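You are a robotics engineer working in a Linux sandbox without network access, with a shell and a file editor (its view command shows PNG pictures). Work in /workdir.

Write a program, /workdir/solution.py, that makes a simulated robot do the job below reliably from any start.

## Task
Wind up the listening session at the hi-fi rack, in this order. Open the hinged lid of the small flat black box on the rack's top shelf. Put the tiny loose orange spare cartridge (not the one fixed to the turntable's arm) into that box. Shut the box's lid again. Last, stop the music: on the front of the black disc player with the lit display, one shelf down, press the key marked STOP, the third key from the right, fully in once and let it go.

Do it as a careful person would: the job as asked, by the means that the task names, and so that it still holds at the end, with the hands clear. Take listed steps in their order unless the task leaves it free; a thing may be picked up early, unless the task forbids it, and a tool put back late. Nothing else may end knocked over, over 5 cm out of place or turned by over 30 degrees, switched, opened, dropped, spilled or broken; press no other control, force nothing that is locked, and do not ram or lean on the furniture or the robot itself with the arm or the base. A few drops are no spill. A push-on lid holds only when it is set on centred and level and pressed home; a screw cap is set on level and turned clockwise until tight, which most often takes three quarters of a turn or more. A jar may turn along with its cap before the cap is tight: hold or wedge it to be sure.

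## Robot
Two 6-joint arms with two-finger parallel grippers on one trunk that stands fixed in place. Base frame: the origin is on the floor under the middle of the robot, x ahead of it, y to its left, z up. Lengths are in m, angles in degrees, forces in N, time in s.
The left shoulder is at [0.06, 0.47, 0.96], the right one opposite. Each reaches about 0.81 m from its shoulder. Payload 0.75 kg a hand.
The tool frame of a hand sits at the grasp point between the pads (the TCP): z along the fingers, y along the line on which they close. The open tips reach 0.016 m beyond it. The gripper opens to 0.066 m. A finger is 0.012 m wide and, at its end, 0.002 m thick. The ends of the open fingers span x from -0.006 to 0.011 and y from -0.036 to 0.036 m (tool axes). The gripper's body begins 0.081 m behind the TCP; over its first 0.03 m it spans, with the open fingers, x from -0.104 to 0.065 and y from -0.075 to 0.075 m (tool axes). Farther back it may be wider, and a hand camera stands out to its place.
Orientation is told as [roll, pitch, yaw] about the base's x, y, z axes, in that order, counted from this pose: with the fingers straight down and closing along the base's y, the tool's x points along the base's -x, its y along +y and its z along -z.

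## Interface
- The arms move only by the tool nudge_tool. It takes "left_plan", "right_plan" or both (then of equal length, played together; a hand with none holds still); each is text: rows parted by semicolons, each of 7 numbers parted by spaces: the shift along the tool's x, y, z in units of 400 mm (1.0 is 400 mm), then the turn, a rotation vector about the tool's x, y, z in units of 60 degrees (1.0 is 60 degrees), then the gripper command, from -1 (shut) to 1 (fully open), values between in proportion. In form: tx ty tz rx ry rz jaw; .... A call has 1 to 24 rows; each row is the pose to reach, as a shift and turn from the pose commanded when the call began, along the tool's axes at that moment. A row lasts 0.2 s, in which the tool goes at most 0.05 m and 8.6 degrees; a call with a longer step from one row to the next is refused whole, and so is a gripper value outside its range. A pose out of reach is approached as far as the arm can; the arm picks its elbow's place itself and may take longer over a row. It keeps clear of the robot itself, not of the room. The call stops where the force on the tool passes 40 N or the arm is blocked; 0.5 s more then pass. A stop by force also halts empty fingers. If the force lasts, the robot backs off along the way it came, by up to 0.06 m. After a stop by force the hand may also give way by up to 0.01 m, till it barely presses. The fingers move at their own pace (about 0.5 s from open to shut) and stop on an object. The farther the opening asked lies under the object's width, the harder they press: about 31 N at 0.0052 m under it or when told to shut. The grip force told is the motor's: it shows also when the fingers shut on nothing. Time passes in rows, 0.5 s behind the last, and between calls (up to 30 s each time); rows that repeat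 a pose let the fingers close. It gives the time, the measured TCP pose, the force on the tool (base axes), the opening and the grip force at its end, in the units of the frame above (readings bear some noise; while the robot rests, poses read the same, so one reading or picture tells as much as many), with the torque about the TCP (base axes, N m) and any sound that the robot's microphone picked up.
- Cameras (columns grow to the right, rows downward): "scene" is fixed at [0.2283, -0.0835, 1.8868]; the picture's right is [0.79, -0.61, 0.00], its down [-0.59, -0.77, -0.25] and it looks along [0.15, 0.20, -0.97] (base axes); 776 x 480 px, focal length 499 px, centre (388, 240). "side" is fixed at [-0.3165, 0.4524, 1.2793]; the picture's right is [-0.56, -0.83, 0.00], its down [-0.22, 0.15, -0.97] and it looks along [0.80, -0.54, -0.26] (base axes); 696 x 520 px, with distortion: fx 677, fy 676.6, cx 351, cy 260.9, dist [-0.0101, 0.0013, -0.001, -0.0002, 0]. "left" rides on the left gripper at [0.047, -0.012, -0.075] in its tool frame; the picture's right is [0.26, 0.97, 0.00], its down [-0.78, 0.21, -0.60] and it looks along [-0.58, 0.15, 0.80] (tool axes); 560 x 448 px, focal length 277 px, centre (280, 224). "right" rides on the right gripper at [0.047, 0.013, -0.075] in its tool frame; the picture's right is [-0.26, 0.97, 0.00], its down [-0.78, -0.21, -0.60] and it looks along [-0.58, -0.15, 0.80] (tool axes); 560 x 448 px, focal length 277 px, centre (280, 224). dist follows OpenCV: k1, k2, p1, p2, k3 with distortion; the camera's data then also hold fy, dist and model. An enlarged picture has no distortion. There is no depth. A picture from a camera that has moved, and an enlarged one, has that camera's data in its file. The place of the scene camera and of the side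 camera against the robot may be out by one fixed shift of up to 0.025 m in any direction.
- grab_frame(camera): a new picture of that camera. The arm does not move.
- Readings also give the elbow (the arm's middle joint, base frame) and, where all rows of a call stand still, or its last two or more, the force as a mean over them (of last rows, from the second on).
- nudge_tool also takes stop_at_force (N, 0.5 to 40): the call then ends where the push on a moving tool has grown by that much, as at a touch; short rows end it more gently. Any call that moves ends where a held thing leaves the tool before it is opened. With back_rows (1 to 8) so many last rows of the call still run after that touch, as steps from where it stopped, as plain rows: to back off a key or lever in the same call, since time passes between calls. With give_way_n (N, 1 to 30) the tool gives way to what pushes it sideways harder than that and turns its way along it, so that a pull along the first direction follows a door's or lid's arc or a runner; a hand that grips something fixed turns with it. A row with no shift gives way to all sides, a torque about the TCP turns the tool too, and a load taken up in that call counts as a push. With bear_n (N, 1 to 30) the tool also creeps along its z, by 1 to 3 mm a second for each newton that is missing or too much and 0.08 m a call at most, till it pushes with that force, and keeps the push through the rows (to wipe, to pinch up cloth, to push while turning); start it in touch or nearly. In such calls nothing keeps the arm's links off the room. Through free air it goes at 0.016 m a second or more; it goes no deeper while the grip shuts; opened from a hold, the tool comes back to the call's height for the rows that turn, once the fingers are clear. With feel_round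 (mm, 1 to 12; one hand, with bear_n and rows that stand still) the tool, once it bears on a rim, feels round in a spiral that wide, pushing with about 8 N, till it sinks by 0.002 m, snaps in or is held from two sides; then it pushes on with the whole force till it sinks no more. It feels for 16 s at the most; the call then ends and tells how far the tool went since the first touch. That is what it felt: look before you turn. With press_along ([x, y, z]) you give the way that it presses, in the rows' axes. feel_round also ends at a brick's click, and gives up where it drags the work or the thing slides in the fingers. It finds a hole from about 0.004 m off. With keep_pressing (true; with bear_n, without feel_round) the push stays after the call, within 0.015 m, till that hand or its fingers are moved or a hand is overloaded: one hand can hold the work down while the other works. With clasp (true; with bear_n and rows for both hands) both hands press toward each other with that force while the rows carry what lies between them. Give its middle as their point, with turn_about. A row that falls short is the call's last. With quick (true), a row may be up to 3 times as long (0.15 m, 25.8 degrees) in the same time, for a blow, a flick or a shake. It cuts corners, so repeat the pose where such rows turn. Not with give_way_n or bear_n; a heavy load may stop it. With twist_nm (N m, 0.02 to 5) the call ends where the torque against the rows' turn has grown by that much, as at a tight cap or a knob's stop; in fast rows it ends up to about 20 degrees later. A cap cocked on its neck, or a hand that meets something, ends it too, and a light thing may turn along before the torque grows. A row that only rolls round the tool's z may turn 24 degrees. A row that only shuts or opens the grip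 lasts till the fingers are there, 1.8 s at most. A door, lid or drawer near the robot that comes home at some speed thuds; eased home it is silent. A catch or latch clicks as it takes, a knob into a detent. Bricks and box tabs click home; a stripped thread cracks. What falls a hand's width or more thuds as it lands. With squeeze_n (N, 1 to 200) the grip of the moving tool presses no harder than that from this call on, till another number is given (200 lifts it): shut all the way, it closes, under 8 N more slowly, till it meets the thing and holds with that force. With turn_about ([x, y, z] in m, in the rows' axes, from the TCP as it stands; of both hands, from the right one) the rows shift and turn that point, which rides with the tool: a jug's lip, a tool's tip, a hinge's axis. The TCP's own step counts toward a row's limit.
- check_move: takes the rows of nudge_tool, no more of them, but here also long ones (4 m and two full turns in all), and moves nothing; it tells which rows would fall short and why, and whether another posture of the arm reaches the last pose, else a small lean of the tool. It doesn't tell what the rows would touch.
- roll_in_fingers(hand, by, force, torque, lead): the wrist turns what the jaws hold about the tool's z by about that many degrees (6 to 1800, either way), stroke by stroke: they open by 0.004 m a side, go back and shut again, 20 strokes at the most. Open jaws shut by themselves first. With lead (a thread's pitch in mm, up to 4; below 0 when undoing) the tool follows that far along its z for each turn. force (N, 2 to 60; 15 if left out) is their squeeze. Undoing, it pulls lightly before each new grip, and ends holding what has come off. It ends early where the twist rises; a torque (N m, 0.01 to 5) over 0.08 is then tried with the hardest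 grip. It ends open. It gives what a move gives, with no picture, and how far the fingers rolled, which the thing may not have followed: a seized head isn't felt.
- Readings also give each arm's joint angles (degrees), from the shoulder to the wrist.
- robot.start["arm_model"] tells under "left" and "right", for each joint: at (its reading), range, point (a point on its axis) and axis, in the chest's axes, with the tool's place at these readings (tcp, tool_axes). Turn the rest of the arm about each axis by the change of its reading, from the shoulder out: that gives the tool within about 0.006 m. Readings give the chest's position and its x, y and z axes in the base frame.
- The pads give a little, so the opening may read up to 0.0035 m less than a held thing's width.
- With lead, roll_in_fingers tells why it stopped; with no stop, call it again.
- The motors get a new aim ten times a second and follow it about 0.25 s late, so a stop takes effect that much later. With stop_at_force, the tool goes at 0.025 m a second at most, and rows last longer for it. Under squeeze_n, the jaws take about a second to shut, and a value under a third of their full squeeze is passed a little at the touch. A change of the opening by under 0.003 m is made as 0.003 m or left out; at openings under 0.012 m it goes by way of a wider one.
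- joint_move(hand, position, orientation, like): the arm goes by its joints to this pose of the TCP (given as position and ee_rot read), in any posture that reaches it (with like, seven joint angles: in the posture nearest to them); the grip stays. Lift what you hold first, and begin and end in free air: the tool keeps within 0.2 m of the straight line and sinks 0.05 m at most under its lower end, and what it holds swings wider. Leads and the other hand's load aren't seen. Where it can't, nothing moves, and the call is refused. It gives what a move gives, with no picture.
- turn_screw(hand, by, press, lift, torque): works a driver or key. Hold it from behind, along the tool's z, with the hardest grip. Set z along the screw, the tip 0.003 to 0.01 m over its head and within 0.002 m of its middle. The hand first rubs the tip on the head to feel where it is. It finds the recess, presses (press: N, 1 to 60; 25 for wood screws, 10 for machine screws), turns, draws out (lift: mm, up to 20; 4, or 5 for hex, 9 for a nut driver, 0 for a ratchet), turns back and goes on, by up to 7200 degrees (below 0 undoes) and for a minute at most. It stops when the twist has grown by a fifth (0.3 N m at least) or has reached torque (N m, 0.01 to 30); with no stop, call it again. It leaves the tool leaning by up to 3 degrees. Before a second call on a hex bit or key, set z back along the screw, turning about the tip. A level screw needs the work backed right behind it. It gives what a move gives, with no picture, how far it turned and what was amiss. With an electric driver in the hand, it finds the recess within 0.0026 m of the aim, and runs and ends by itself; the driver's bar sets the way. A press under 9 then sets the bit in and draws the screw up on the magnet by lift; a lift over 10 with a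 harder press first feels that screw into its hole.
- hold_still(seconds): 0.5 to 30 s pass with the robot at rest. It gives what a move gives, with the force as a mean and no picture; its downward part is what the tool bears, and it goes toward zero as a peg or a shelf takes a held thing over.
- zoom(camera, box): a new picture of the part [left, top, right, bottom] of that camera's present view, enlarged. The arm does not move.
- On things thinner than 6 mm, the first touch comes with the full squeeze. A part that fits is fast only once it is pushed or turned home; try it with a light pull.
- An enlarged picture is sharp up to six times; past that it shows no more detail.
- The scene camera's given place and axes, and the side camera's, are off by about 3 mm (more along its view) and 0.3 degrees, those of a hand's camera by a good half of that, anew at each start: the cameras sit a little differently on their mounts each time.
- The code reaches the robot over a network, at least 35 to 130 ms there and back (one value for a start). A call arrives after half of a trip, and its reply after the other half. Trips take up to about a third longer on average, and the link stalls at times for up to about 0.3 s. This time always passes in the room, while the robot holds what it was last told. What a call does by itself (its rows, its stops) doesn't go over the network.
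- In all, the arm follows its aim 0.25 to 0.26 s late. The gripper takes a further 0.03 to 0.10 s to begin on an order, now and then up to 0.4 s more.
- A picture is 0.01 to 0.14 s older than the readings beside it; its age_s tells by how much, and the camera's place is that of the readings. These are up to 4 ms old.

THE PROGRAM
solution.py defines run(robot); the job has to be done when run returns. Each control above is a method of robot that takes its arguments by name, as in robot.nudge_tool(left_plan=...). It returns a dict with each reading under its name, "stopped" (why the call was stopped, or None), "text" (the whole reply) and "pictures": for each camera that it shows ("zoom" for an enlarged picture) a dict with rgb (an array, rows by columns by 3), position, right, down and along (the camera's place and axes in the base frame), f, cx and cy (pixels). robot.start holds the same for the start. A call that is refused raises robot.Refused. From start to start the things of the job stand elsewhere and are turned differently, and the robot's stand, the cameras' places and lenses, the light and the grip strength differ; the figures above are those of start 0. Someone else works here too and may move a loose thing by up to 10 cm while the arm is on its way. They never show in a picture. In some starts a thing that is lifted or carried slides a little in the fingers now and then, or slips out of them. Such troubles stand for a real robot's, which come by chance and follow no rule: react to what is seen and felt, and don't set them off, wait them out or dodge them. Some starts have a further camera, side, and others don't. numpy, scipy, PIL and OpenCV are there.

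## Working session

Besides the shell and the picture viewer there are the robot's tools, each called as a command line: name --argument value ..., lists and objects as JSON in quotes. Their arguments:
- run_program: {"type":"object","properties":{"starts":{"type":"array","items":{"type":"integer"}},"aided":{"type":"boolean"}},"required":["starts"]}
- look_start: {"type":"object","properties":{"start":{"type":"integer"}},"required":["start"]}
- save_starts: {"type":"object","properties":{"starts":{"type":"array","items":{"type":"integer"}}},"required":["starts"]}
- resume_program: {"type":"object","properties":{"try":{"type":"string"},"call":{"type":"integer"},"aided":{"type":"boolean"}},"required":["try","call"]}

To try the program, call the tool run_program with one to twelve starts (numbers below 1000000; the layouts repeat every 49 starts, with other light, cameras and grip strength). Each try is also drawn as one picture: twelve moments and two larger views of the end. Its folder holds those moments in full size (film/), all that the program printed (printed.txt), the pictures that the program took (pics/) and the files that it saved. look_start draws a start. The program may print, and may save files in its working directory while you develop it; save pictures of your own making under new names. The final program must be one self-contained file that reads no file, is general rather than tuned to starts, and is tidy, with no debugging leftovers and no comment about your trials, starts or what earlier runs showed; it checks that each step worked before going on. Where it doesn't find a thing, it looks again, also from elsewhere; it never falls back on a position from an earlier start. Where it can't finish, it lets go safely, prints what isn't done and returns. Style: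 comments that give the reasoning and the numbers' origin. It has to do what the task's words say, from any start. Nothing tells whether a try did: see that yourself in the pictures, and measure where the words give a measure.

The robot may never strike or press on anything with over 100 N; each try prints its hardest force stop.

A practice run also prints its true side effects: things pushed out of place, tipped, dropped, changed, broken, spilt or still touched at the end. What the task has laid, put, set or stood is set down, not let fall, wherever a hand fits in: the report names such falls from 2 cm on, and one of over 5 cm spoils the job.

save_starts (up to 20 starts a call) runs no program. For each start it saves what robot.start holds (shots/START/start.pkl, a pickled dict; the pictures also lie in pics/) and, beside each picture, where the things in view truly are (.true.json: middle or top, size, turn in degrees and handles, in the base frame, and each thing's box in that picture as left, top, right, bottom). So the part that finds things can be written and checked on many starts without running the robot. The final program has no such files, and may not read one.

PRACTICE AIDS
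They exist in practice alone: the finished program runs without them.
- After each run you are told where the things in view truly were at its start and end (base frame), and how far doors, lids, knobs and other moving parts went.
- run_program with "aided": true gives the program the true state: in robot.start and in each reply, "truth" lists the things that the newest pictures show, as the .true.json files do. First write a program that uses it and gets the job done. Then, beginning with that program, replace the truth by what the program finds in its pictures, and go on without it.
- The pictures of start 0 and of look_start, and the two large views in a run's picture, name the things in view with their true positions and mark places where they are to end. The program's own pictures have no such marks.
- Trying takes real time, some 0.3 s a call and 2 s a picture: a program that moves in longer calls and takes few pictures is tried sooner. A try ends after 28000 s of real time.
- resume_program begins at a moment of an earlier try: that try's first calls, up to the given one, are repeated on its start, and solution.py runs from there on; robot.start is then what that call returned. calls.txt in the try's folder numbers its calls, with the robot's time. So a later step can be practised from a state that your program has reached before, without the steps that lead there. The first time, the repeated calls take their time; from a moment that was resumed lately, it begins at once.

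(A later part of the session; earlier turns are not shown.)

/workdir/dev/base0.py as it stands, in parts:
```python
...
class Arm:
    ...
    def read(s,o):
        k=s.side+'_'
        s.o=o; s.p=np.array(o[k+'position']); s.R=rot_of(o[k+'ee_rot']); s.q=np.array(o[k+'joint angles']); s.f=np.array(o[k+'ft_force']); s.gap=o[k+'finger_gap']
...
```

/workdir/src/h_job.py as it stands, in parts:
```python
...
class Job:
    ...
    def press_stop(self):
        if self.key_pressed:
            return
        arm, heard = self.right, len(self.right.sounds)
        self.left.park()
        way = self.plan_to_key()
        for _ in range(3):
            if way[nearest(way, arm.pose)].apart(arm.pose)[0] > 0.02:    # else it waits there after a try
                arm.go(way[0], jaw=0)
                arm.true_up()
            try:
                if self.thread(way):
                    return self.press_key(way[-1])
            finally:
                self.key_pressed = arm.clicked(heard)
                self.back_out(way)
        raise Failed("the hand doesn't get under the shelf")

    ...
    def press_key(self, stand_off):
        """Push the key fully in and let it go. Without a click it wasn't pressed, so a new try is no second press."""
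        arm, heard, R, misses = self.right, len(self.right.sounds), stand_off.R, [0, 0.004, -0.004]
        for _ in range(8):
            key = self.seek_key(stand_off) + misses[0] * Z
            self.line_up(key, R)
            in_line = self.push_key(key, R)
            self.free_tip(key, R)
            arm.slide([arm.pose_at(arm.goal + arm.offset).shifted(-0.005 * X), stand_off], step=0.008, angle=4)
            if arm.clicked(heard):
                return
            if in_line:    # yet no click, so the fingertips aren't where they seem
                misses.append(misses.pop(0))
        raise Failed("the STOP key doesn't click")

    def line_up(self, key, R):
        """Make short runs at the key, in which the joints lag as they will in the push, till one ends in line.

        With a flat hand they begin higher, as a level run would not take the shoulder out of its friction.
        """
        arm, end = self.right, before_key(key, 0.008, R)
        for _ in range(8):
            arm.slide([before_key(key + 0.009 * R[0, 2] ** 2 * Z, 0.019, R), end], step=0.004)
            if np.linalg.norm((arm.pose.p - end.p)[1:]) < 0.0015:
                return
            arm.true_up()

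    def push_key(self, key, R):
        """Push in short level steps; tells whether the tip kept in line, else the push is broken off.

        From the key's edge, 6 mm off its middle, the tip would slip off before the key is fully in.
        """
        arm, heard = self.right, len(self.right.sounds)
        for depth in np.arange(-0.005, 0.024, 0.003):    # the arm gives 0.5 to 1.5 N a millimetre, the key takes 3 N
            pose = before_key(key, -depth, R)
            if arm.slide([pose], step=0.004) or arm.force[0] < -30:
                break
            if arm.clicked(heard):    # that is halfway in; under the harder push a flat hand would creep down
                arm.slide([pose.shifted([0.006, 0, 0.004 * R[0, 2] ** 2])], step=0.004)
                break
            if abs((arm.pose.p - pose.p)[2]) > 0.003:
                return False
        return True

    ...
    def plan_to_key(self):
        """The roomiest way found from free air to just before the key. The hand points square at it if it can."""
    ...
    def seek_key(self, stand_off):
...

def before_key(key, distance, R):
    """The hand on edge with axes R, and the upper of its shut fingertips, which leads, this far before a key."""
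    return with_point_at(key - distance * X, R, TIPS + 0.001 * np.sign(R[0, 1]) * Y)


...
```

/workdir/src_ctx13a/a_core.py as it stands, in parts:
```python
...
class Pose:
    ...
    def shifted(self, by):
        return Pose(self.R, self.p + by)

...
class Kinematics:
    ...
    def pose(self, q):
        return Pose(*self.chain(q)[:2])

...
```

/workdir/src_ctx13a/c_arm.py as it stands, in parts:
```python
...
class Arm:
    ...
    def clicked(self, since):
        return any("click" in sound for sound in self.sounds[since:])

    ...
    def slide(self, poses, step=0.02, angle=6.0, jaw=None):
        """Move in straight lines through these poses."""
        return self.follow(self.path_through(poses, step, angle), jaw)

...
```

```bash
cd /workdir; python3 - <<'E'
p='src/h_job.py'; s=open(p).read()
s=s.replace('''        arm, heard, R, misses = self.right, len(self.right.sounds), stand_off.R, [0, 0.004, -0.004]
        for _ in range(8):
            key = self.seek_key(stand_off) + misses[0] * Z
''','''        arm, heard, R, misses = self.right, len(self.right.sounds), stand_off.R, [0, 0.004, -0.004]
        for _ in range(8):
            key = self.seek_key(stand_off) + (misses[0] + 0.0025 * flatness(R)) * Z    # it creeps down as it pushes
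''')
s=s.replace("key + 0.009 * R[0, 2] ** 2 * Z","key + 0.009 * flatness(R) * Z")
s=s.replace('''            if arm.clicked(heard):    # that is halfway in; under the harder push a flat hand would creep down
                arm.slide([pose.shifted([0.006, 0, 0.004 * R[0, 2] ** 2])], step=0.004)
                break
            if abs((arm.pose.p - pose.p)[2]) > 0.003:
''','''            if arm.clicked(heard):    # that is halfway in; the upward part counters the creep
                arm.slide([pose.shifted([0.006, 0, 0.004 * flatness(R)])], step=0.004)
                break
            if not -0.004 < (arm.pose.p - pose.p)[2] < 0.003:
''')
s=s.replace('''def before_key(key, distance, R):''','''def flatness(R):
    """From 0 for a hand that points down to 1 for one that points square at the player."""
    return R[0, 2] ** 2


def before_key(key, distance, R):''')
s=s.replace('''        way = self.plan_to_key()
        for _ in range(3):''','''        way = self.plan_to_key()
        for _ in range(4):''')
open(p,'w').write(s)
E
awk 'length>120' src/*.py; cat src/a_core.py src/b_room.py src/d_view.py src/e_survey.py
```

```text
"""Wind up the listening session: open the box, put the spare cartridge in, shut it, press STOP.

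1. Both hand cameras look the rack over. That gives its place and the errors of the joints' readings.
2. The left hand drags the box round till its hinge is at the turntable's plinth, and opens the lid there.
3. The cartridge is carried low along the shelf into the box; from the far end the right hand passes it on.
4. The left hand shuts the lid till the catch clicks, and drags the box back to where it stood.
5. The right hand goes under the top shelf, reads the word STOP on its key, and presses it once.

Lengths are in m and angles in degrees, but for joint angles, which are in radians.
"""
from contextlib import suppress
from itertools import product

import cv2
import numpy as np
from scipy.optimize import least_squares
from scipy.sparse import coo_matrix
from scipy.sparse.csgraph import dijkstra
from scipy.spatial.transform import Rotation

# ---------------------------------------------------------------- geometry

X, Y, Z = np.eye(3)
FINGERS_DOWN = np.diag([-1.0, 1.0, -1.0])    # the tool's axes at roll = pitch = yaw = 0


class Failed(Exception):
    """A step could not be done."""


def turn(vector):
    return Rotation.from_rotvec(vector).as_matrix()


def turn_vector(matrix):
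    return Rotation.from_matrix(matrix).as_rotvec()


def yawed(degrees):
    return turn(Z * np.radians(degrees))


def wrap(degrees):
    return (degrees + 180) % 360 - 180


def aim(heading, dip, roll=0):
    """Tool axes with the fingers on this heading and dipped this far under level.

    At roll 0 the fingers close sideways and the hand camera is under them.
    """
    return yawed(heading) @ turn(Y * np.radians(dip - 90)) @ FINGERS_DOWN @ yawed(roll)


def nearest_rotation(matrix):
    u, _, v = np.linalg.svd(matrix)
    return u @ v


class Pose:
    """Axes R and origin p; pose @ x carries points or poses out of this frame."""

    def __init__(self, R, p):
        self.R, self.p = np.array(R, float), np.array(p, float)

    def __matmul__(self, other):
        if isinstance(other, Pose):
            return Pose(self.R @ other.R, self.R @ other.p + self.p)
        return np.asarray(other, float) @ self.R.T + self.p

    def inv(self):
        return Pose(self.R.T, -self.R.T @ self.p)

    def shifted(self, by):
        return Pose(self.R, self.p + by)

    def toward(self, other, share):
        step = turn_vector(self.R.T @ other.R) * share
        return Pose(self.R @ turn(step), self.p + (other.p - self.p) * share)

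    def apart(self, other):
        """Distance (m) and angle (degrees) to another pose."""
        angle = np.linalg.norm(turn_vector(self.R.T @ other.R))
        return np.linalg.norm(other.p - self.p), np.degrees(angle)

    @property
    def yaw(self):
        return np.degrees(np.arctan2(self.R[1, 0], self.R[0, 0]))


def with_point_at(place, R, point):
    """The tool pose with axes R that has this point of the tool at that place."""
    return Pose(R, np.asarray(place, float) - R @ point)


class Kinematics:
    """The six turning joints of one arm, from robot.start["arm_model"]."""

    def __init__(self, start, side):
        model = start["arm_model"][side]
        self.used = np.flatnonzero(np.linalg.norm(model["axis"], axis=1) > 0.5)
        chest = Pose(nearest_rotation(np.array(start["chest axes"]).T), start["chest position"])
        self.zero = np.radians(model["at"])[self.used]
        self.low, self.high = np.radians(model["range"])[self.used].T
        self.point = chest @ np.array(model["point"])[self.used]
        axis = np.array(model["axis"])[self.used] @ chest.R.T
        self.axis = axis / np.linalg.norm(axis, axis=1, keepdims=True)
        self.cross = np.array([np.cross(np.eye(3), a) for a in self.axis])
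        self.tool = chest @ Pose(nearest_rotation(np.array(model["tool_axes"]).T), model["tcp"])

    def chain(self, q):
        """Tool axes, tool place, joint places and joint axes for joint angles (..., 6)."""
        angle = (np.asarray(q) - self.zero)[..., None, None]
        steps = np.eye(3) + np.sin(angle) * self.cross + (1 - np.cos(angle)) * (self.cross @ self.cross)
        R, place, places, axes = np.eye(3), self.point[0], [], []
        for i, end in enumerate([*self.point[1:], self.tool.p]):
            R = R @ steps[..., i, :, :]
            places.append(np.broadcast_to(place, R.shape[:-1]))
            axes.append(R @ self.axis[i])
            place = place + R @ (end - self.point[i])
        return R @ self.tool.R, place, np.stack(places, -2), np.stack(axes, -2)

    def pose(self, q):
        return Pose(*self.chain(q)[:2])

    def solve(self, pose, q):
        """Joint angles for a pose, by damped Newton steps from q; None if there are none."""
        for _ in range(40):
            R, p, places, axes = self.chain(q)
            error = np.r_[pose.p - p, turn_vector(pose.R @ R.T)]
            if np.abs(error).max() < 1e-5:
                return q
            jacobian = np.c_[np.cross(axes, p - places), axes].T
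            step = jacobian.T @ np.linalg.solve(jacobian @ jacobian.T + 1e-6 * np.eye(6), error)
            q = q + step * min(1, 0.4 / np.abs(step).max())
        return None


# ---------------------------------------------------------------- the hand and the room
# All sizes were measured in camera pictures. The rack's frame has its origin on the top
# shelf under the turntable's front left corner, x toward the wall and y to the left.

SHELF_Z = 0.886            # the top shelf over the floor
SHELF_LEFT = 0.105         # its left edge
SHELF_RIGHT = -0.586
SHELF_MIDDLE = -0.24       # where its front edge is hollowed out most
COVER_Z = 0.158            # top of the turntable's clear cover
TABLE_FRONT = 0.178        # base x of the front edge of the table that the robot stands on
OPEN = 0.066               # the gripper's full opening
TIP_Z = 0.016              # fingertips beyond the TCP


def shelf_front(y):
    """x of the shelves' hollow front edge."""
    return np.interp(np.abs(y - SHELF_MIDDLE), [0, 0.10, 0.20, 0.25, 0.30, 0.35],
                     [-0.033, -0.038, -0.057, -0.077, -0.102, -0.102])


def cuboid_points(low, high, pitch=0.015):
    grid = np.meshgrid(*[np.linspace(a, b, int(np.ceil((b - a) / pitch)) + 1)
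                         for a, b in zip(low, high)], indexing="ij")
    points = np.stack(grid, -1).reshape(-1, 3)
    return points[(np.isclose(points, low) | np.isclose(points, high)).any(1)]


def finger_points(side, gap):
    """Outline of a finger: 13 x 2 mm at its tip, tapering out to 57 x 27 mm at its root."""
    return np.array([[x, side * (gap / 2 + y), TIP_Z - back]
                     for back in np.linspace(0, 0.066, 7)
                     for x in (-0.005 - 0.47 * back, 0.008 + 0.2 * back)
                     for y in (0, 0.002 + 0.38 * back)])


SHUT_FINGERS = np.vstack([finger_points(side, 0) for side in (-1, 1)])
HAND_PARTS = [
    cuboid_points((-0.021, -0.075, -0.111), (0.021, 0.075, -0.078)),    # finger rails
    cuboid_points((-0.036, -0.027, -0.078), (0.021, 0.027, -0.050), 0.03),    # roots of the shut fingers
    cuboid_points((-0.110, -0.022, -0.148), (-0.033, 0.022, -0.092)),   # bracket on the back
    cuboid_points((0.035, -0.026, -0.092), (0.065, 0.026, -0.061)),     # hand camera
    cuboid_points((-0.033, -0.033, -0.225), (0.033, 0.033, -0.111), 0.02)]    # motor and wrist
HAND_BODY = np.vstack(HAND_PARTS)
# The wrist is a square block that the hand turns on. At worst its corners stand out this far.
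WRIST_CORNERS = cuboid_points((-0.041, -0.041, -0.18), (0.041, 0.041, -0.111), 0.1)


def cuboid_distance(points, low, high):
    outside = np.maximum(np.subtract(low, points), np.subtract(points, high))
    return np.linalg.norm(np.maximum(outside, 0), axis=-1) + np.minimum(outside.max(-1), 0)


def room_distance(points, origin, ignore=()):
    """Distance of points (base frame) from the fixed things, with the rack's origin at this place."""
    local = points - origin
    x, y, z = np.moveaxis(local, -1, 0)
    plan = np.maximum(shelf_front(y) - x, np.maximum(y - SHELF_LEFT, SHELF_RIGHT - y))
    level = np.minimum(np.abs(z + 0.013) - 0.013, z + 0.225)    # top shelf; all from the next one down
    parts = {
        "shelf": np.hypot(np.maximum(plan, 0), np.maximum(level, 0)) + np.minimum(np.maximum(plan, level), 0),
        "pillars": np.hypot(np.hypot(x + 0.055, np.abs(y - SHELF_MIDDLE) - 0.30), np.maximum(z + 0.04, 0)) - 0.036,
        "turntable's feet": cuboid_distance(local, (0.032, -0.448, 0), (0.37, -0.032, 0.033)),
        "plinth": cuboid_distance(local, (0, -0.48, 0.033), (0.40, 0, 0.080)),
        "cover": cuboid_distance(local, (0.0105, -0.4725, 0.080), (0.40, -0.0075, COVER_Z)),
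        "player": cuboid_distance(local, (0.020, -0.46, -0.23), (0.36, -0.02, -0.118)),
        "fir cones on it": cuboid_distance(local, (0.04, -0.46, -0.118), (0.36, -0.02, -0.06)),
        "left speaker": cuboid_distance(local, (-0.12, 0.58, -1), (0.4, 1.1, 0.25)),
        "right speaker": cuboid_distance(local, (-0.07, -1.3, -1), (0.4, -0.86, 0.11)),
        "robot's table": cuboid_distance(points, (-1, -0.6, 0.772), (TABLE_FRONT, 0.6, 0.836))}
    return np.min([d for name, d in parts.items() if name not in ignore], axis=0)


# ---------------------------------------------------------------- pictures

class View:
    """A picture with its camera; that of a hand camera is placed in the rack's frame."""

    def __init__(self, picture, arm=None):
        self.rgb = picture["rgb"]
        self.log = np.log(self.rgb.astype(np.float32) + 12)    # evens out light and shade on black
        self.f, self.centre = picture["f"], np.array([picture["cx"], picture["cy"]])
        axes = nearest_rotation(np.array([picture["right"], picture["down"], picture["along"]]).T)
        self.camera = Pose(axes, picture["position"])
        self.free = np.ones(self.rgb.shape[:2], np.uint8)
        if arm:
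            self.joints = arm.joints
            self.mount = arm.read.inv() @ self.camera
            for side in (-1, 1):
                rail = [[x, side * y, -0.066] for x in (-0.03, 0.014) for y in (arm.gap / 2, 0.075)]
                outline = self.pixels(arm.read @ np.vstack([finger_points(side, arm.gap), rail]))
                cv2.fillConvexPoly(self.free, cv2.convexHull(np.clip(outline, -5e3, 5e3).astype(np.int32)), 0)
            self.free = cv2.erode(self.free, np.ones((9, 9), np.uint8))
            self.camera = arm.pose @ self.mount
            self.lines = self.segments()

    def pixels(self, points):
        local = self.camera.inv() @ points
        return self.centre + self.f * local[..., :2] / np.maximum(local[..., 2:], 1e-3)

    def local_rays(self, pixels):
        pixels = np.asarray(pixels, float)
        rays = np.concatenate([(pixels - self.centre) / self.f, np.ones(pixels.shape[:-1] + (1,))], -1)
        return rays / np.linalg.norm(rays, axis=-1, keepdims=True)

    def on_plane(self, pixels, value, axis=2):
        """Where the rays of these pixels meet the plane on which that coordinate has this value."""
        rays = self.local_rays(pixels) @ self.camera.R.T
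        return self.camera.p + rays * (value - self.camera.p[axis]) / rays[..., axis:axis + 1]

    def sample(self, image, pixels):
        at = (np.asarray(pixels) - 0.5).astype(np.float32)
        return cv2.remap(image, at[..., 0], at[..., 1], cv2.INTER_LINEAR, borderMode=cv2.BORDER_REPLICATE)

    def shows(self, pixels):
        """Which of these pixels lie in the picture and not behind a finger."""
        at = np.clip(np.floor(pixels), -1, self.free.shape[::-1]).astype(int) + 1
        return np.pad(self.free, 1)[at[..., 1], at[..., 0]] > 0

    def segments(self):
        """Straight edges of 25 px or more, as the rays of their two ends in the camera's frame."""
        grey = (255 * (cv2.cvtColor(self.rgb, cv2.COLOR_RGB2GRAY) / 255) ** 0.5).astype(np.uint8)
        found = cv2.createLineSegmentDetector(cv2.LSD_REFINE_STD, 0.8, 0.7, 0.8).detect(grey)[0]
        ends = np.zeros((0, 2, 2)) if found is None else found.reshape(-1, 2, 2) + 0.6
        along = ends[:, :1] + np.linspace(0, 1, 7)[:, None] * (ends[:, 1:] - ends[:, :1])
        long = np.linalg.norm(ends[:, 1] - ends[:, 0], axis=1) >= 25
        return self.local_rays(ends[long & (self.shows(along).mean(1) > 0.8)])


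# ---------------------------------------------------------------- calibrating an arm against the room
# The joints read some degrees off, which puts the fingers centimetres off. Nearly all straight
# edges in the room run along x, y or z, so the offsets are those that make them do so in the pictures.

OFFSET_SPREAD = np.radians([1, 0.6, 0.6, 2.5, 2.5, 4])    # how far each joint tends to be off

# Edges of the turntable: the axis that it runs along, then the other two coordinates.
RACK_EDGES = [(0, 0, 0.080), (0, 0, 0.033), (0, -0.0075, COVER_Z), (0, -0.472, COVER_Z),
              (1, 0, 0.080), (1, 0.0015, 0.033), (1, 0.0105, COVER_Z), (1, 0.0395, 0.008)]
# The record's label and the top of the brass weight: middle and radius.
RACK_DISCS = [((0.219, -0.187, 0.110), 0.050), ((0.040, -0.058, 0.120), 0.0215)]
# The x and the y of the rack's origin at which the arms can work at it (base frame).
RACK_RANGE = [(0.25, 0.65), (-0.05, 0.40)]


def slant(lines):
    """Angle of each line (the rays of its two ends) from each axis, how well it shows, and the line's length."""
    middle = lines.sum(1) / np.linalg.norm(lines.sum(1), axis=1, keepdims=True)
    half = (lines[:, 1] - lines[:, 0]) / 2
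    normals, length = np.cross(middle[:, None], np.eye(3)), np.linalg.norm(half, axis=1)
    clear = np.linalg.norm(normals, axis=2)    # small where the axis points at the camera
    return (normals @ half[:, :, None])[..., 0] / (clear * length[:, None]), clear, length


def calibrate(arm, reach):
    """Fit the joint offsets to all of the arm's pictures, then seek the rack within reach of its place."""
    views = arm.views
    owner = np.concatenate([np.full(len(view.lines), i) for i, view in enumerate(views)])
    in_tool = np.concatenate([view.lines @ view.mount.R.T for view in views])
    joints, each = np.array([view.joints for view in views]), np.arange(len(owner))

    def lines(offset):
        return in_tool @ np.swapaxes(arm.kin.chain(joints + offset)[0], 1, 2)[owner]

    for tolerance in np.repeat(np.radians([4, 2, 1, 0.5, 0.3]), 3):
        angles, clear, length = slant(lines(arm.offset))
        axis = (np.abs(angles) + (clear < 0.25)).argmin(1)
        spread = np.hypot(tolerance, 0.25 / views[0].f / length)    # a line's ends are good to 0.25 px
        miss = np.abs(angles[each, axis]) / spread
        weight = 0.8 / spread / (1 + (miss / 1.5) ** 2)
        arm.offset = least_squares(lambda x: np.r_[slant(lines(x))[0][each, axis] * weight, x / OFFSET_SPREAD],
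                                   arm.offset, x_scale=OFFSET_SPREAD, max_nfev=3).x

    # Each line votes for the shifts of the rack that lay one of the turntable's edges on it.
    eyes = np.array([(arm.pose_at(view.joints + arm.offset) @ view.mount).p for view in views])[owner]
    rays = lines(arm.offset).sum(1)
    across, up = np.arange(-reach, reach, 0.0005), np.arange(-0.01, 0.01, 0.0005)
    votes = np.zeros((2, len(across), len(up))) - 0.2 * (across[:, None] / reach) ** 2    # in doubt, stay
    for along, place, height in RACK_EDGES:
        other, use = 1 - along, (axis == along) & (miss < 2)
        flat = rays[use] / np.hypot(rays[use, other], rays[use, 2])[:, None]
        du, dz = place - eyes[use, other], height - eyes[use, 2]
        depth = du * flat[:, other] + dz * flat[:, 2]
        met = eyes[use, along] + depth * flat[:, along]
        on_it = (depth > 0) & (np.abs(met - (0.2, -0.24)[along]) < 0.25)
        off = (du + across[:, None, None]) * flat[:, 2] - (dz + up[:, None]) * flat[:, other]
        votes[other] += np.exp(-0.5 * (off / 0.001) ** 2) @ (np.minimum(length[use], 0.2) * on_it)
    level = votes.max(1).sum(0).argmax()
    arm.origin = arm.origin + [*across[votes[:, :, level].argmax(1)], up[level]]
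    for view in views:
        view.camera = arm.pose_at(view.joints + arm.offset) @ view.mount
    return votes[:, :, level].max(1).min()


def find_rack(view):
    """Rough origin of the rack from the scene camera, by the yellow discs on the black turntable; or None."""
    x, y = np.meshgrid(*[np.arange(low - 0.1, high + 0.1, 0.004) for low, high in RACK_RANGE])
    u, v = np.mgrid[-25:26, -25:26] * 0.004
    radius, sector = np.hypot(u, v), np.floor(np.arctan2(u, v) / np.pi * 4) % 8

    def mean(image, part):
        return cv2.filter2D(image, -1, np.float32(part) / part.sum())[25:-25, 25:-25]

    score = 0
    for place, size in RACK_DISCS:
        pixels = view.pixels(np.stack([x, y, 0 * x + SHELF_Z], -1) + place)
        red, green, blue = np.moveaxis(view.sample(view.log, pixels), -1, 0)
        shown = np.float32(view.shows(pixels))
        yellow = (np.minimum(red, green) * 1.5 - blue) * shown
        around = (radius > size + 0.008) & (radius < 2 * size)
        parts = [radius < 0.9 * size] + [around & (sector == i) for i in range(8)]
        disc, *ring = (mean(yellow, part) / (mean(shown, part) + 1e-3) for part in parts)
        score = score + (disc - np.sort(ring, 0)[-2]) * np.minimum(mean(shown, parts[0]) * 3, 1)
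    _, best, _, (column, row) = cv2.minMaxLoc(score)
    if best < 0.75:    # both discs score about 2, one about 1, other things 0.7 at most
        return None
    return np.array([x[row + 25, column + 25], y[row + 25, column + 25], SHELF_Z])
```

```bash
cd /workdir; cat src/f_box.py; sed -n 1,41p src/g_things.py
```

```text
# ---------------------------------------------------------------- finding the box
# The box's frame has its origin under the middle of its floor and x toward the hinge.

BOX_LONG, BOX_WIDE, RIM_Z, LID_Z = 0.120, 0.074, 0.026, 0.034
WALL = 0.004        # thickness of its walls and floor
LID_LONG = 0.122    # it stands 2 mm over the front wall
HINGE = np.array([BOX_LONG / 2, 0, RIM_Z])


def bitmap(text):
    return np.array([np.unpackbits(np.frombuffer(bytes.fromhex(row), np.uint8)) for row in text.split()], np.float32)


# "spare stylus" as printed on the middle of the lid, 0.5 mm a pixel. It reads toward the hinge.
LABEL = bitmap("""
    00000000000000000000000c000000 00000000000000000000000c000000 0000000000000000000c000c000000
    0000000100000000000c000c000000 07f1ff0fe1f8fc007f3fc0ec60c3f0 0e39e39c71f9c700e39ce0cc60c638
    0c01c19c31c18300c19c60cc60ce18 0e01c18031c38300e01c718c60ce00 0f81c183f1838300781c318c60c780
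    03f1c18ff183ff803f1c318c60c3f0 0079c19c31830000079c1b0c60c078 0019c19831838000019c1b0c60c018
    0819c19831838000c19c1f0c61c018 0c19e3987981c700c19c0e0c61ce18 0ff1ff1fddc0fe007f0f0e0c7fc7f8
    01c1cc071c8038001e060c041c03e0 0001c0000000000000000c00000000 0001c0000000000000001c00000000
    0001c0000000000000007800000000 0001c0000000000000007000000000""")


def blur(image, sigma):
    return cv2.GaussianBlur(image, (0, 0), sigma)


def flat_patch(view, frame, width, height, pitch):
    """The picture as seen square onto the xy plane of a frame, and where it is shown."""
    u, v = np.meshgrid(np.arange(width) - (width - 1) / 2, (height - 1) / 2 - np.arange(height))
    pixels = view.pixels(frame @ (np.stack([u, v, 0 * u], -1) * pitch))
    return view.sample(view.log[..., :2].mean(-1), pixels), view.shows(pixels)


def unshaded(image, shown):
    """An image less its broad shading, such as the sheen on a lid."""
    shown = np.float32(shown)
    return (image - blur(image * shown, 10) / (blur(shown, 10) + 1e-6)) * shown


def fit_print(view, pattern, frame, pitch):
    """Match a line of print that lies about at this frame.

    Gives the correlation, the better frame, and how far the print is stretched or slanted,
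    which it is if it lies in another plane. Its height tells nothing, as blur adds to that.
    """
    pattern = np.pad(pattern, 12)
    height, width = pattern.shape
    image, shown = flat_patch(view, frame, width + 60, height + 36, pitch)
    if shown[18:-18, 30:-30].mean() < 0.7:
        return 0, frame, 1
    image, pattern = unshaded(image, shown), unshaded(pattern, np.ones_like(pattern))
    soft = max(0.8, 0.6 * np.linalg.norm(frame.p - view.camera.p) / view.f / pitch)    # the camera's own blur
    warp = np.float32([[1, 0, 30], [0, 1, 18]])
    try:
        for sigma in (3, 1.5, 0.5):
            score, warp = cv2.findTransformECC(blur(pattern, np.hypot(sigma, soft)), blur(image, sigma), warp,
                                               cv2.MOTION_AFFINE, (3, 40, 1e-4), shown.astype(np.uint8), 1)
    except cv2.error:
        return 0, frame, 1
    along, across, _ = warp.T
    u, v = warp @ [(width - 1) / 2, (height - 1) / 2, 1] - [(width + 59) / 2, (height + 35) / 2]
    better = frame @ Pose(yawed(np.degrees(np.arctan2(-along[1], along[0]))), [u * pitch, -v * pitch, 0])
    return score, better, np.hypot(np.linalg.norm(along) - 1, along @ across)


def find_label(view, plane, radius):
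    """The best match of the label in the xy plane of a frame, within this radius of its origin; as fit_print."""
    size = int(2000 * radius) + 84
    image, shown = flat_patch(view, plane, size, size, 0.001)
    image = cv2.morphologyEx(blur(image, 1), cv2.MORPH_TOPHAT, np.ones((15, 15), np.uint8)) * shown
    label = blur(cv2.resize(np.pad(LABEL, ((74, 74), (24, 24))), (84, 84), interpolation=cv2.INTER_AREA), 1.3)
    window = np.pad(np.ones((32, 76), np.float32), ((26, 26), (4, 4)))
    guesses = []
    for angle in range(0, 180, 6):    # this blurred, it looks the same from both ends
        spin = cv2.getRotationMatrix2D((41.5, 41.5), angle, 1)
        pattern, mask = (cv2.warpAffine(part, spin, (84, 84)) for part in (label, window))
        pattern = (pattern - (pattern * mask).sum() / mask.sum()) * mask
        match, total, squares = (cv2.matchTemplate(a, b, cv2.TM_CCORR)
                                 for a, b in ((image, pattern), (image, mask), (image * image, mask)))
        match /= np.sqrt(np.maximum(squares - total ** 2 / mask.sum(), 0) + mask.sum() * 1e-4)
        _, score, _, (u, v) = cv2.minMaxLoc(match)
        guesses.append((score, angle, np.array([u - size / 2 + 42, size / 2 - 42 - v, 0]) * 0.001))
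    fits = [fit_print(view, LABEL, plane @ Pose(yawed(angle + end), place), 0.0005)
            for _, angle, place in sorted(guesses, key=lambda guess: -guess[0])[:5] for end in (0, 180)]
    return max(fits, key=lambda fit: fit[0])


def find_box(view, near, radius, lids=(0,)):
    """The box by its label, within a radius of a pose, and which of these angles its lid has; None if it isn't seen."""
    found = []
    for lid in lids:
        label = lid_frame(lid) @ Pose(np.eye(3), [-BOX_LONG / 2, 0, LID_Z - RIM_Z])
        score, frame, strain = find_label(view, near @ label, radius)
        box = frame @ label.inv()
        if score > 0.77 and strain < 0.12:    # the label scores 0.85 or more, other things 0.66 at most
            found.append((strain, Pose(yawed(box.yaw), box.p * [1, 1, 0]), lid))
    return min(found, key=lambda fit: fit[0])[1:] if found else None


def lid_frame(angle):
    """The lid in the box's frame, opened by this angle; its origin is on the hinge."""
    return Pose(turn(Y * np.radians(angle)), HINGE)


def outline(corners, pitch=0.008):
    """Points along a chain of straight edges, and the direction of the edge at each."""
    points, ways = [], []
    for a, b in zip(np.array(corners[:-1]), np.array(corners[1:])):
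        count = int(np.linalg.norm(b - a) / pitch)
        points += list(a + (b - a) * ((np.arange(count) + 0.5) / count)[:, None])
        ways += [(b - a) / np.linalg.norm(b - a)] * count
    return np.array([points, ways])


def three_sides(back, front, half, z):
    return outline([(back, half, z), (front, half, z), (front, -half, z), (back, -half, z)])


RIM_EDGES = np.hstack([three_sides(BOX_LONG / 2, inset - BOX_LONG / 2, BOX_WIDE / 2 - inset, RIM_Z)
                       for inset in (0, WALL)])
LID_EDGES = [three_sides(-0.03, -LID_LONG, BOX_WIDE / 2, z) for z in (0, LID_Z - RIM_Z)]


def edge_fit(view, edges, R, p, sigma):
    """How well these edges lie on edges of the picture, from -1 to 1, for each pose (R[i], p[i])."""
    grey = blur(view.log.mean(-1), sigma)
    slope = np.dstack(np.gradient(grey)[::-1]) * sigma
    points, ways = (part @ np.swapaxes(R, -1, -2) for part in edges)
    points = points + p[:, None]
    pixels = view.pixels(points)
    along = view.pixels(points + 0.001 * ways) - pixels
    along /= np.linalg.norm(along, axis=-1, keepdims=True)
    slope = np.vstack([view.sample(slope, pixels[i:i + 30000]) for i in range(0, len(p), 30000)])
    whole, lengthwise = (slope ** 2).sum(-1), (slope * along).sum(-1) ** 2
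    fit = (whole - 3 * lengthwise) / (whole + 0.02 ** 2)    # steps under some 5 % in brightness count little
    return (np.maximum(fit, -0.5) * view.shows(pixels)).mean(1)


def find_open_box(view, near, reach):
    """The open box by its rim, within this reach along x of a pose; None if it isn't seen."""
    best = np.array([*near.p[:2], near.yaw])
    for spans, steps, sigma in (((reach, 0.02, 12), (0.002, 0.002, 3), 1.5), ((0.002, 0.002, 2), (5e-4, 5e-4, 0.5), 1)):
        grid = np.meshgrid(*[np.arange(-span, span + step / 2, step) for span, step in zip(spans, steps)])
        tried = best + np.stack(grid, -1).reshape(-1, 3)
        R = Rotation.from_euler("z", tried[:, 2:], degrees=True).as_matrix()
        fit = edge_fit(view, RIM_EDGES, R, tried * [1, 1, 0], sigma)
        best = tried[fit.argmax()]
    return Pose(yawed(best[2]), best * [1, 1, 0]) if fit.max() > 0.3 else None


def lid_angle(view, box):
    """How far the lid of this box stands open, by the face of it that the camera sees; 0 if nothing fits."""
    angles = np.arange(6, 106.0)    # under 6 degrees its edges can't be told from the rim's
    lids = [box @ lid_frame(angle) for angle in angles]
    R, p = np.array([lid.R for lid in lids]), np.array([lid.p for lid in lids])
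    inner, outer = (edge_fit(view, edges, R, p, 2) for edges in LID_EDGES)
    side = np.array([(lid.inv() @ view.camera.p)[2] - 0.004 for lid in lids])
    fit = np.where(side < 0, inner, outer) * (np.abs(side) > 0.025)    # edge on, it would fit any one line
    return angles[fit.argmax()] if fit.max() > 0.35 else 0


# ---------------------------------------------------------------- finding the cartridge

CARTRIDGE = np.array([0.024, 0.016, 0.015])    # its orange body; a gold stub adds 4 mm at one end
CORNERS = np.array([[x, y, z] for x in (-0.5, 0.5) for y in (-0.5, 0.5) for z in (-0.5, 0.5)])


def orange_blobs(view):
    """Outlines of the deep orange patches (red is about 4 times green), which wood and brass are not.

    Only sharp edges count, as the glossy shelf shows a blurred reflection of the same colour.
    """
    red, green, _ = np.moveaxis(blur(view.rgb.astype(np.float32), 0.8), -1, 0)
    orange = cv2.morphologyEx(np.maximum(red - 2.1 * green, 0), cv2.MORPH_CLOSE, np.ones((3, 3), np.uint8))
    high, low = (spread(orange, np.ones((5, 5), np.uint8)) for spread in (cv2.dilate, cv2.erode))
    count, labels, stats, _ = cv2.connectedComponentsWithStats(np.uint8((orange > 12) & (orange > 0.15 * red)))
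    for i in range(1, count):
        if 25 < stats[i, cv2.CC_STAT_AREA] < 12000:
            sharp = high - low > 0.35 * np.percentile(orange[labels == i], 90)
            rows, columns = np.nonzero((labels == i) & sharp & (orange > 0.45 * high + 0.55 * low))
            if len(rows) > 10:
                yield cv2.convexHull(np.c_[columns, rows].astype(np.int32))[:, 0] + 0.5


def fit_cartridge(view, blob, floor):
    """The pose of a block on this floor whose silhouette is the blob, and the misfit (m)."""
    spokes = np.array([np.cos(np.arange(24) * np.pi / 12), np.sin(np.arange(24) * np.pi / 12)])
    extent = (blob @ spokes).max(0) + 0.2
    middle = view.on_plane((blob.min(0) + blob.max(0)) / 2, floor + CARTRIDGE[2] / 2)
    scale = np.linalg.norm(middle - view.camera.p) / view.f

    def misfit(x):    # edges are good to 1 px, the camera's height to 2 mm
        block = Pose(yawed(x[3]), middle + x[:3] * 0.001) @ (CORNERS * (CARTRIDGE - 0.001))    # less its rounding
        return np.r_[(view.pixels(block) @ spokes).max(0) - extent, x[2] / 2]

    fit = min((least_squares(misfit, [0, 0, 0, yaw], x_scale=[1, 1, 1, 5], loss="soft_l1", f_scale=0.7, max_nfev=20)
               for yaw in (0, 45, 90, 135)), key=lambda fit: fit.cost)
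    return Pose(yawed(fit.x[3]), middle + fit.x[:3] * 0.001), np.abs(fit.fun).mean() * scale + abs(fit.x[2]) * 1e-4
```

```bash
cd /workdir; python3 - <<'E'
p='src/b_room.py'; s=open(p).read()
s=s.replace('''# All sizes were measured in camera pictures. The rack's frame has its origin on the top
# shelf under the turntable's front left corner, x toward the wall and y to the left.''','''# Sizes are the things' given dimensions, or else measured in camera pictures. The rack's frame has its
# origin on the top shelf under the turntable's front left corner, x toward the wall and y to the left.''')
open(p,'w').write(s)
E
cat src/*.py > solution.py; rm -rf src_ctx13b; cp -r src src_ctx13b; awk 'length>120' solution.py; python3 -m pyflakes solution.py 2>&1 | head; python3 -c "import solution"; grep -n -i -E 'truth|open\(|pickle|print\(' solution.py; md5sum solution.py
```

```text
python3.13: No module named pyflakes
661:def fit_print(view, pattern, frame, pitch):
704:    fits = [fit_print(view, LABEL, plane @ Pose(yawed(angle + end), place), 0.0005)
855:    _, frame, _ = fit_print(view, pattern, frame @ Pose(np.eye(3), np.array([u - 50, 30 - v, 0]) * pitch), pitch)
1653:            print(f"Stopped, as {trouble}. Not done: {'; '.join(name for name, _ in steps[i:])}.")
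1655:    print("Done.")
45de05c1e359a0ff3d596f696111b677  solution.py
```

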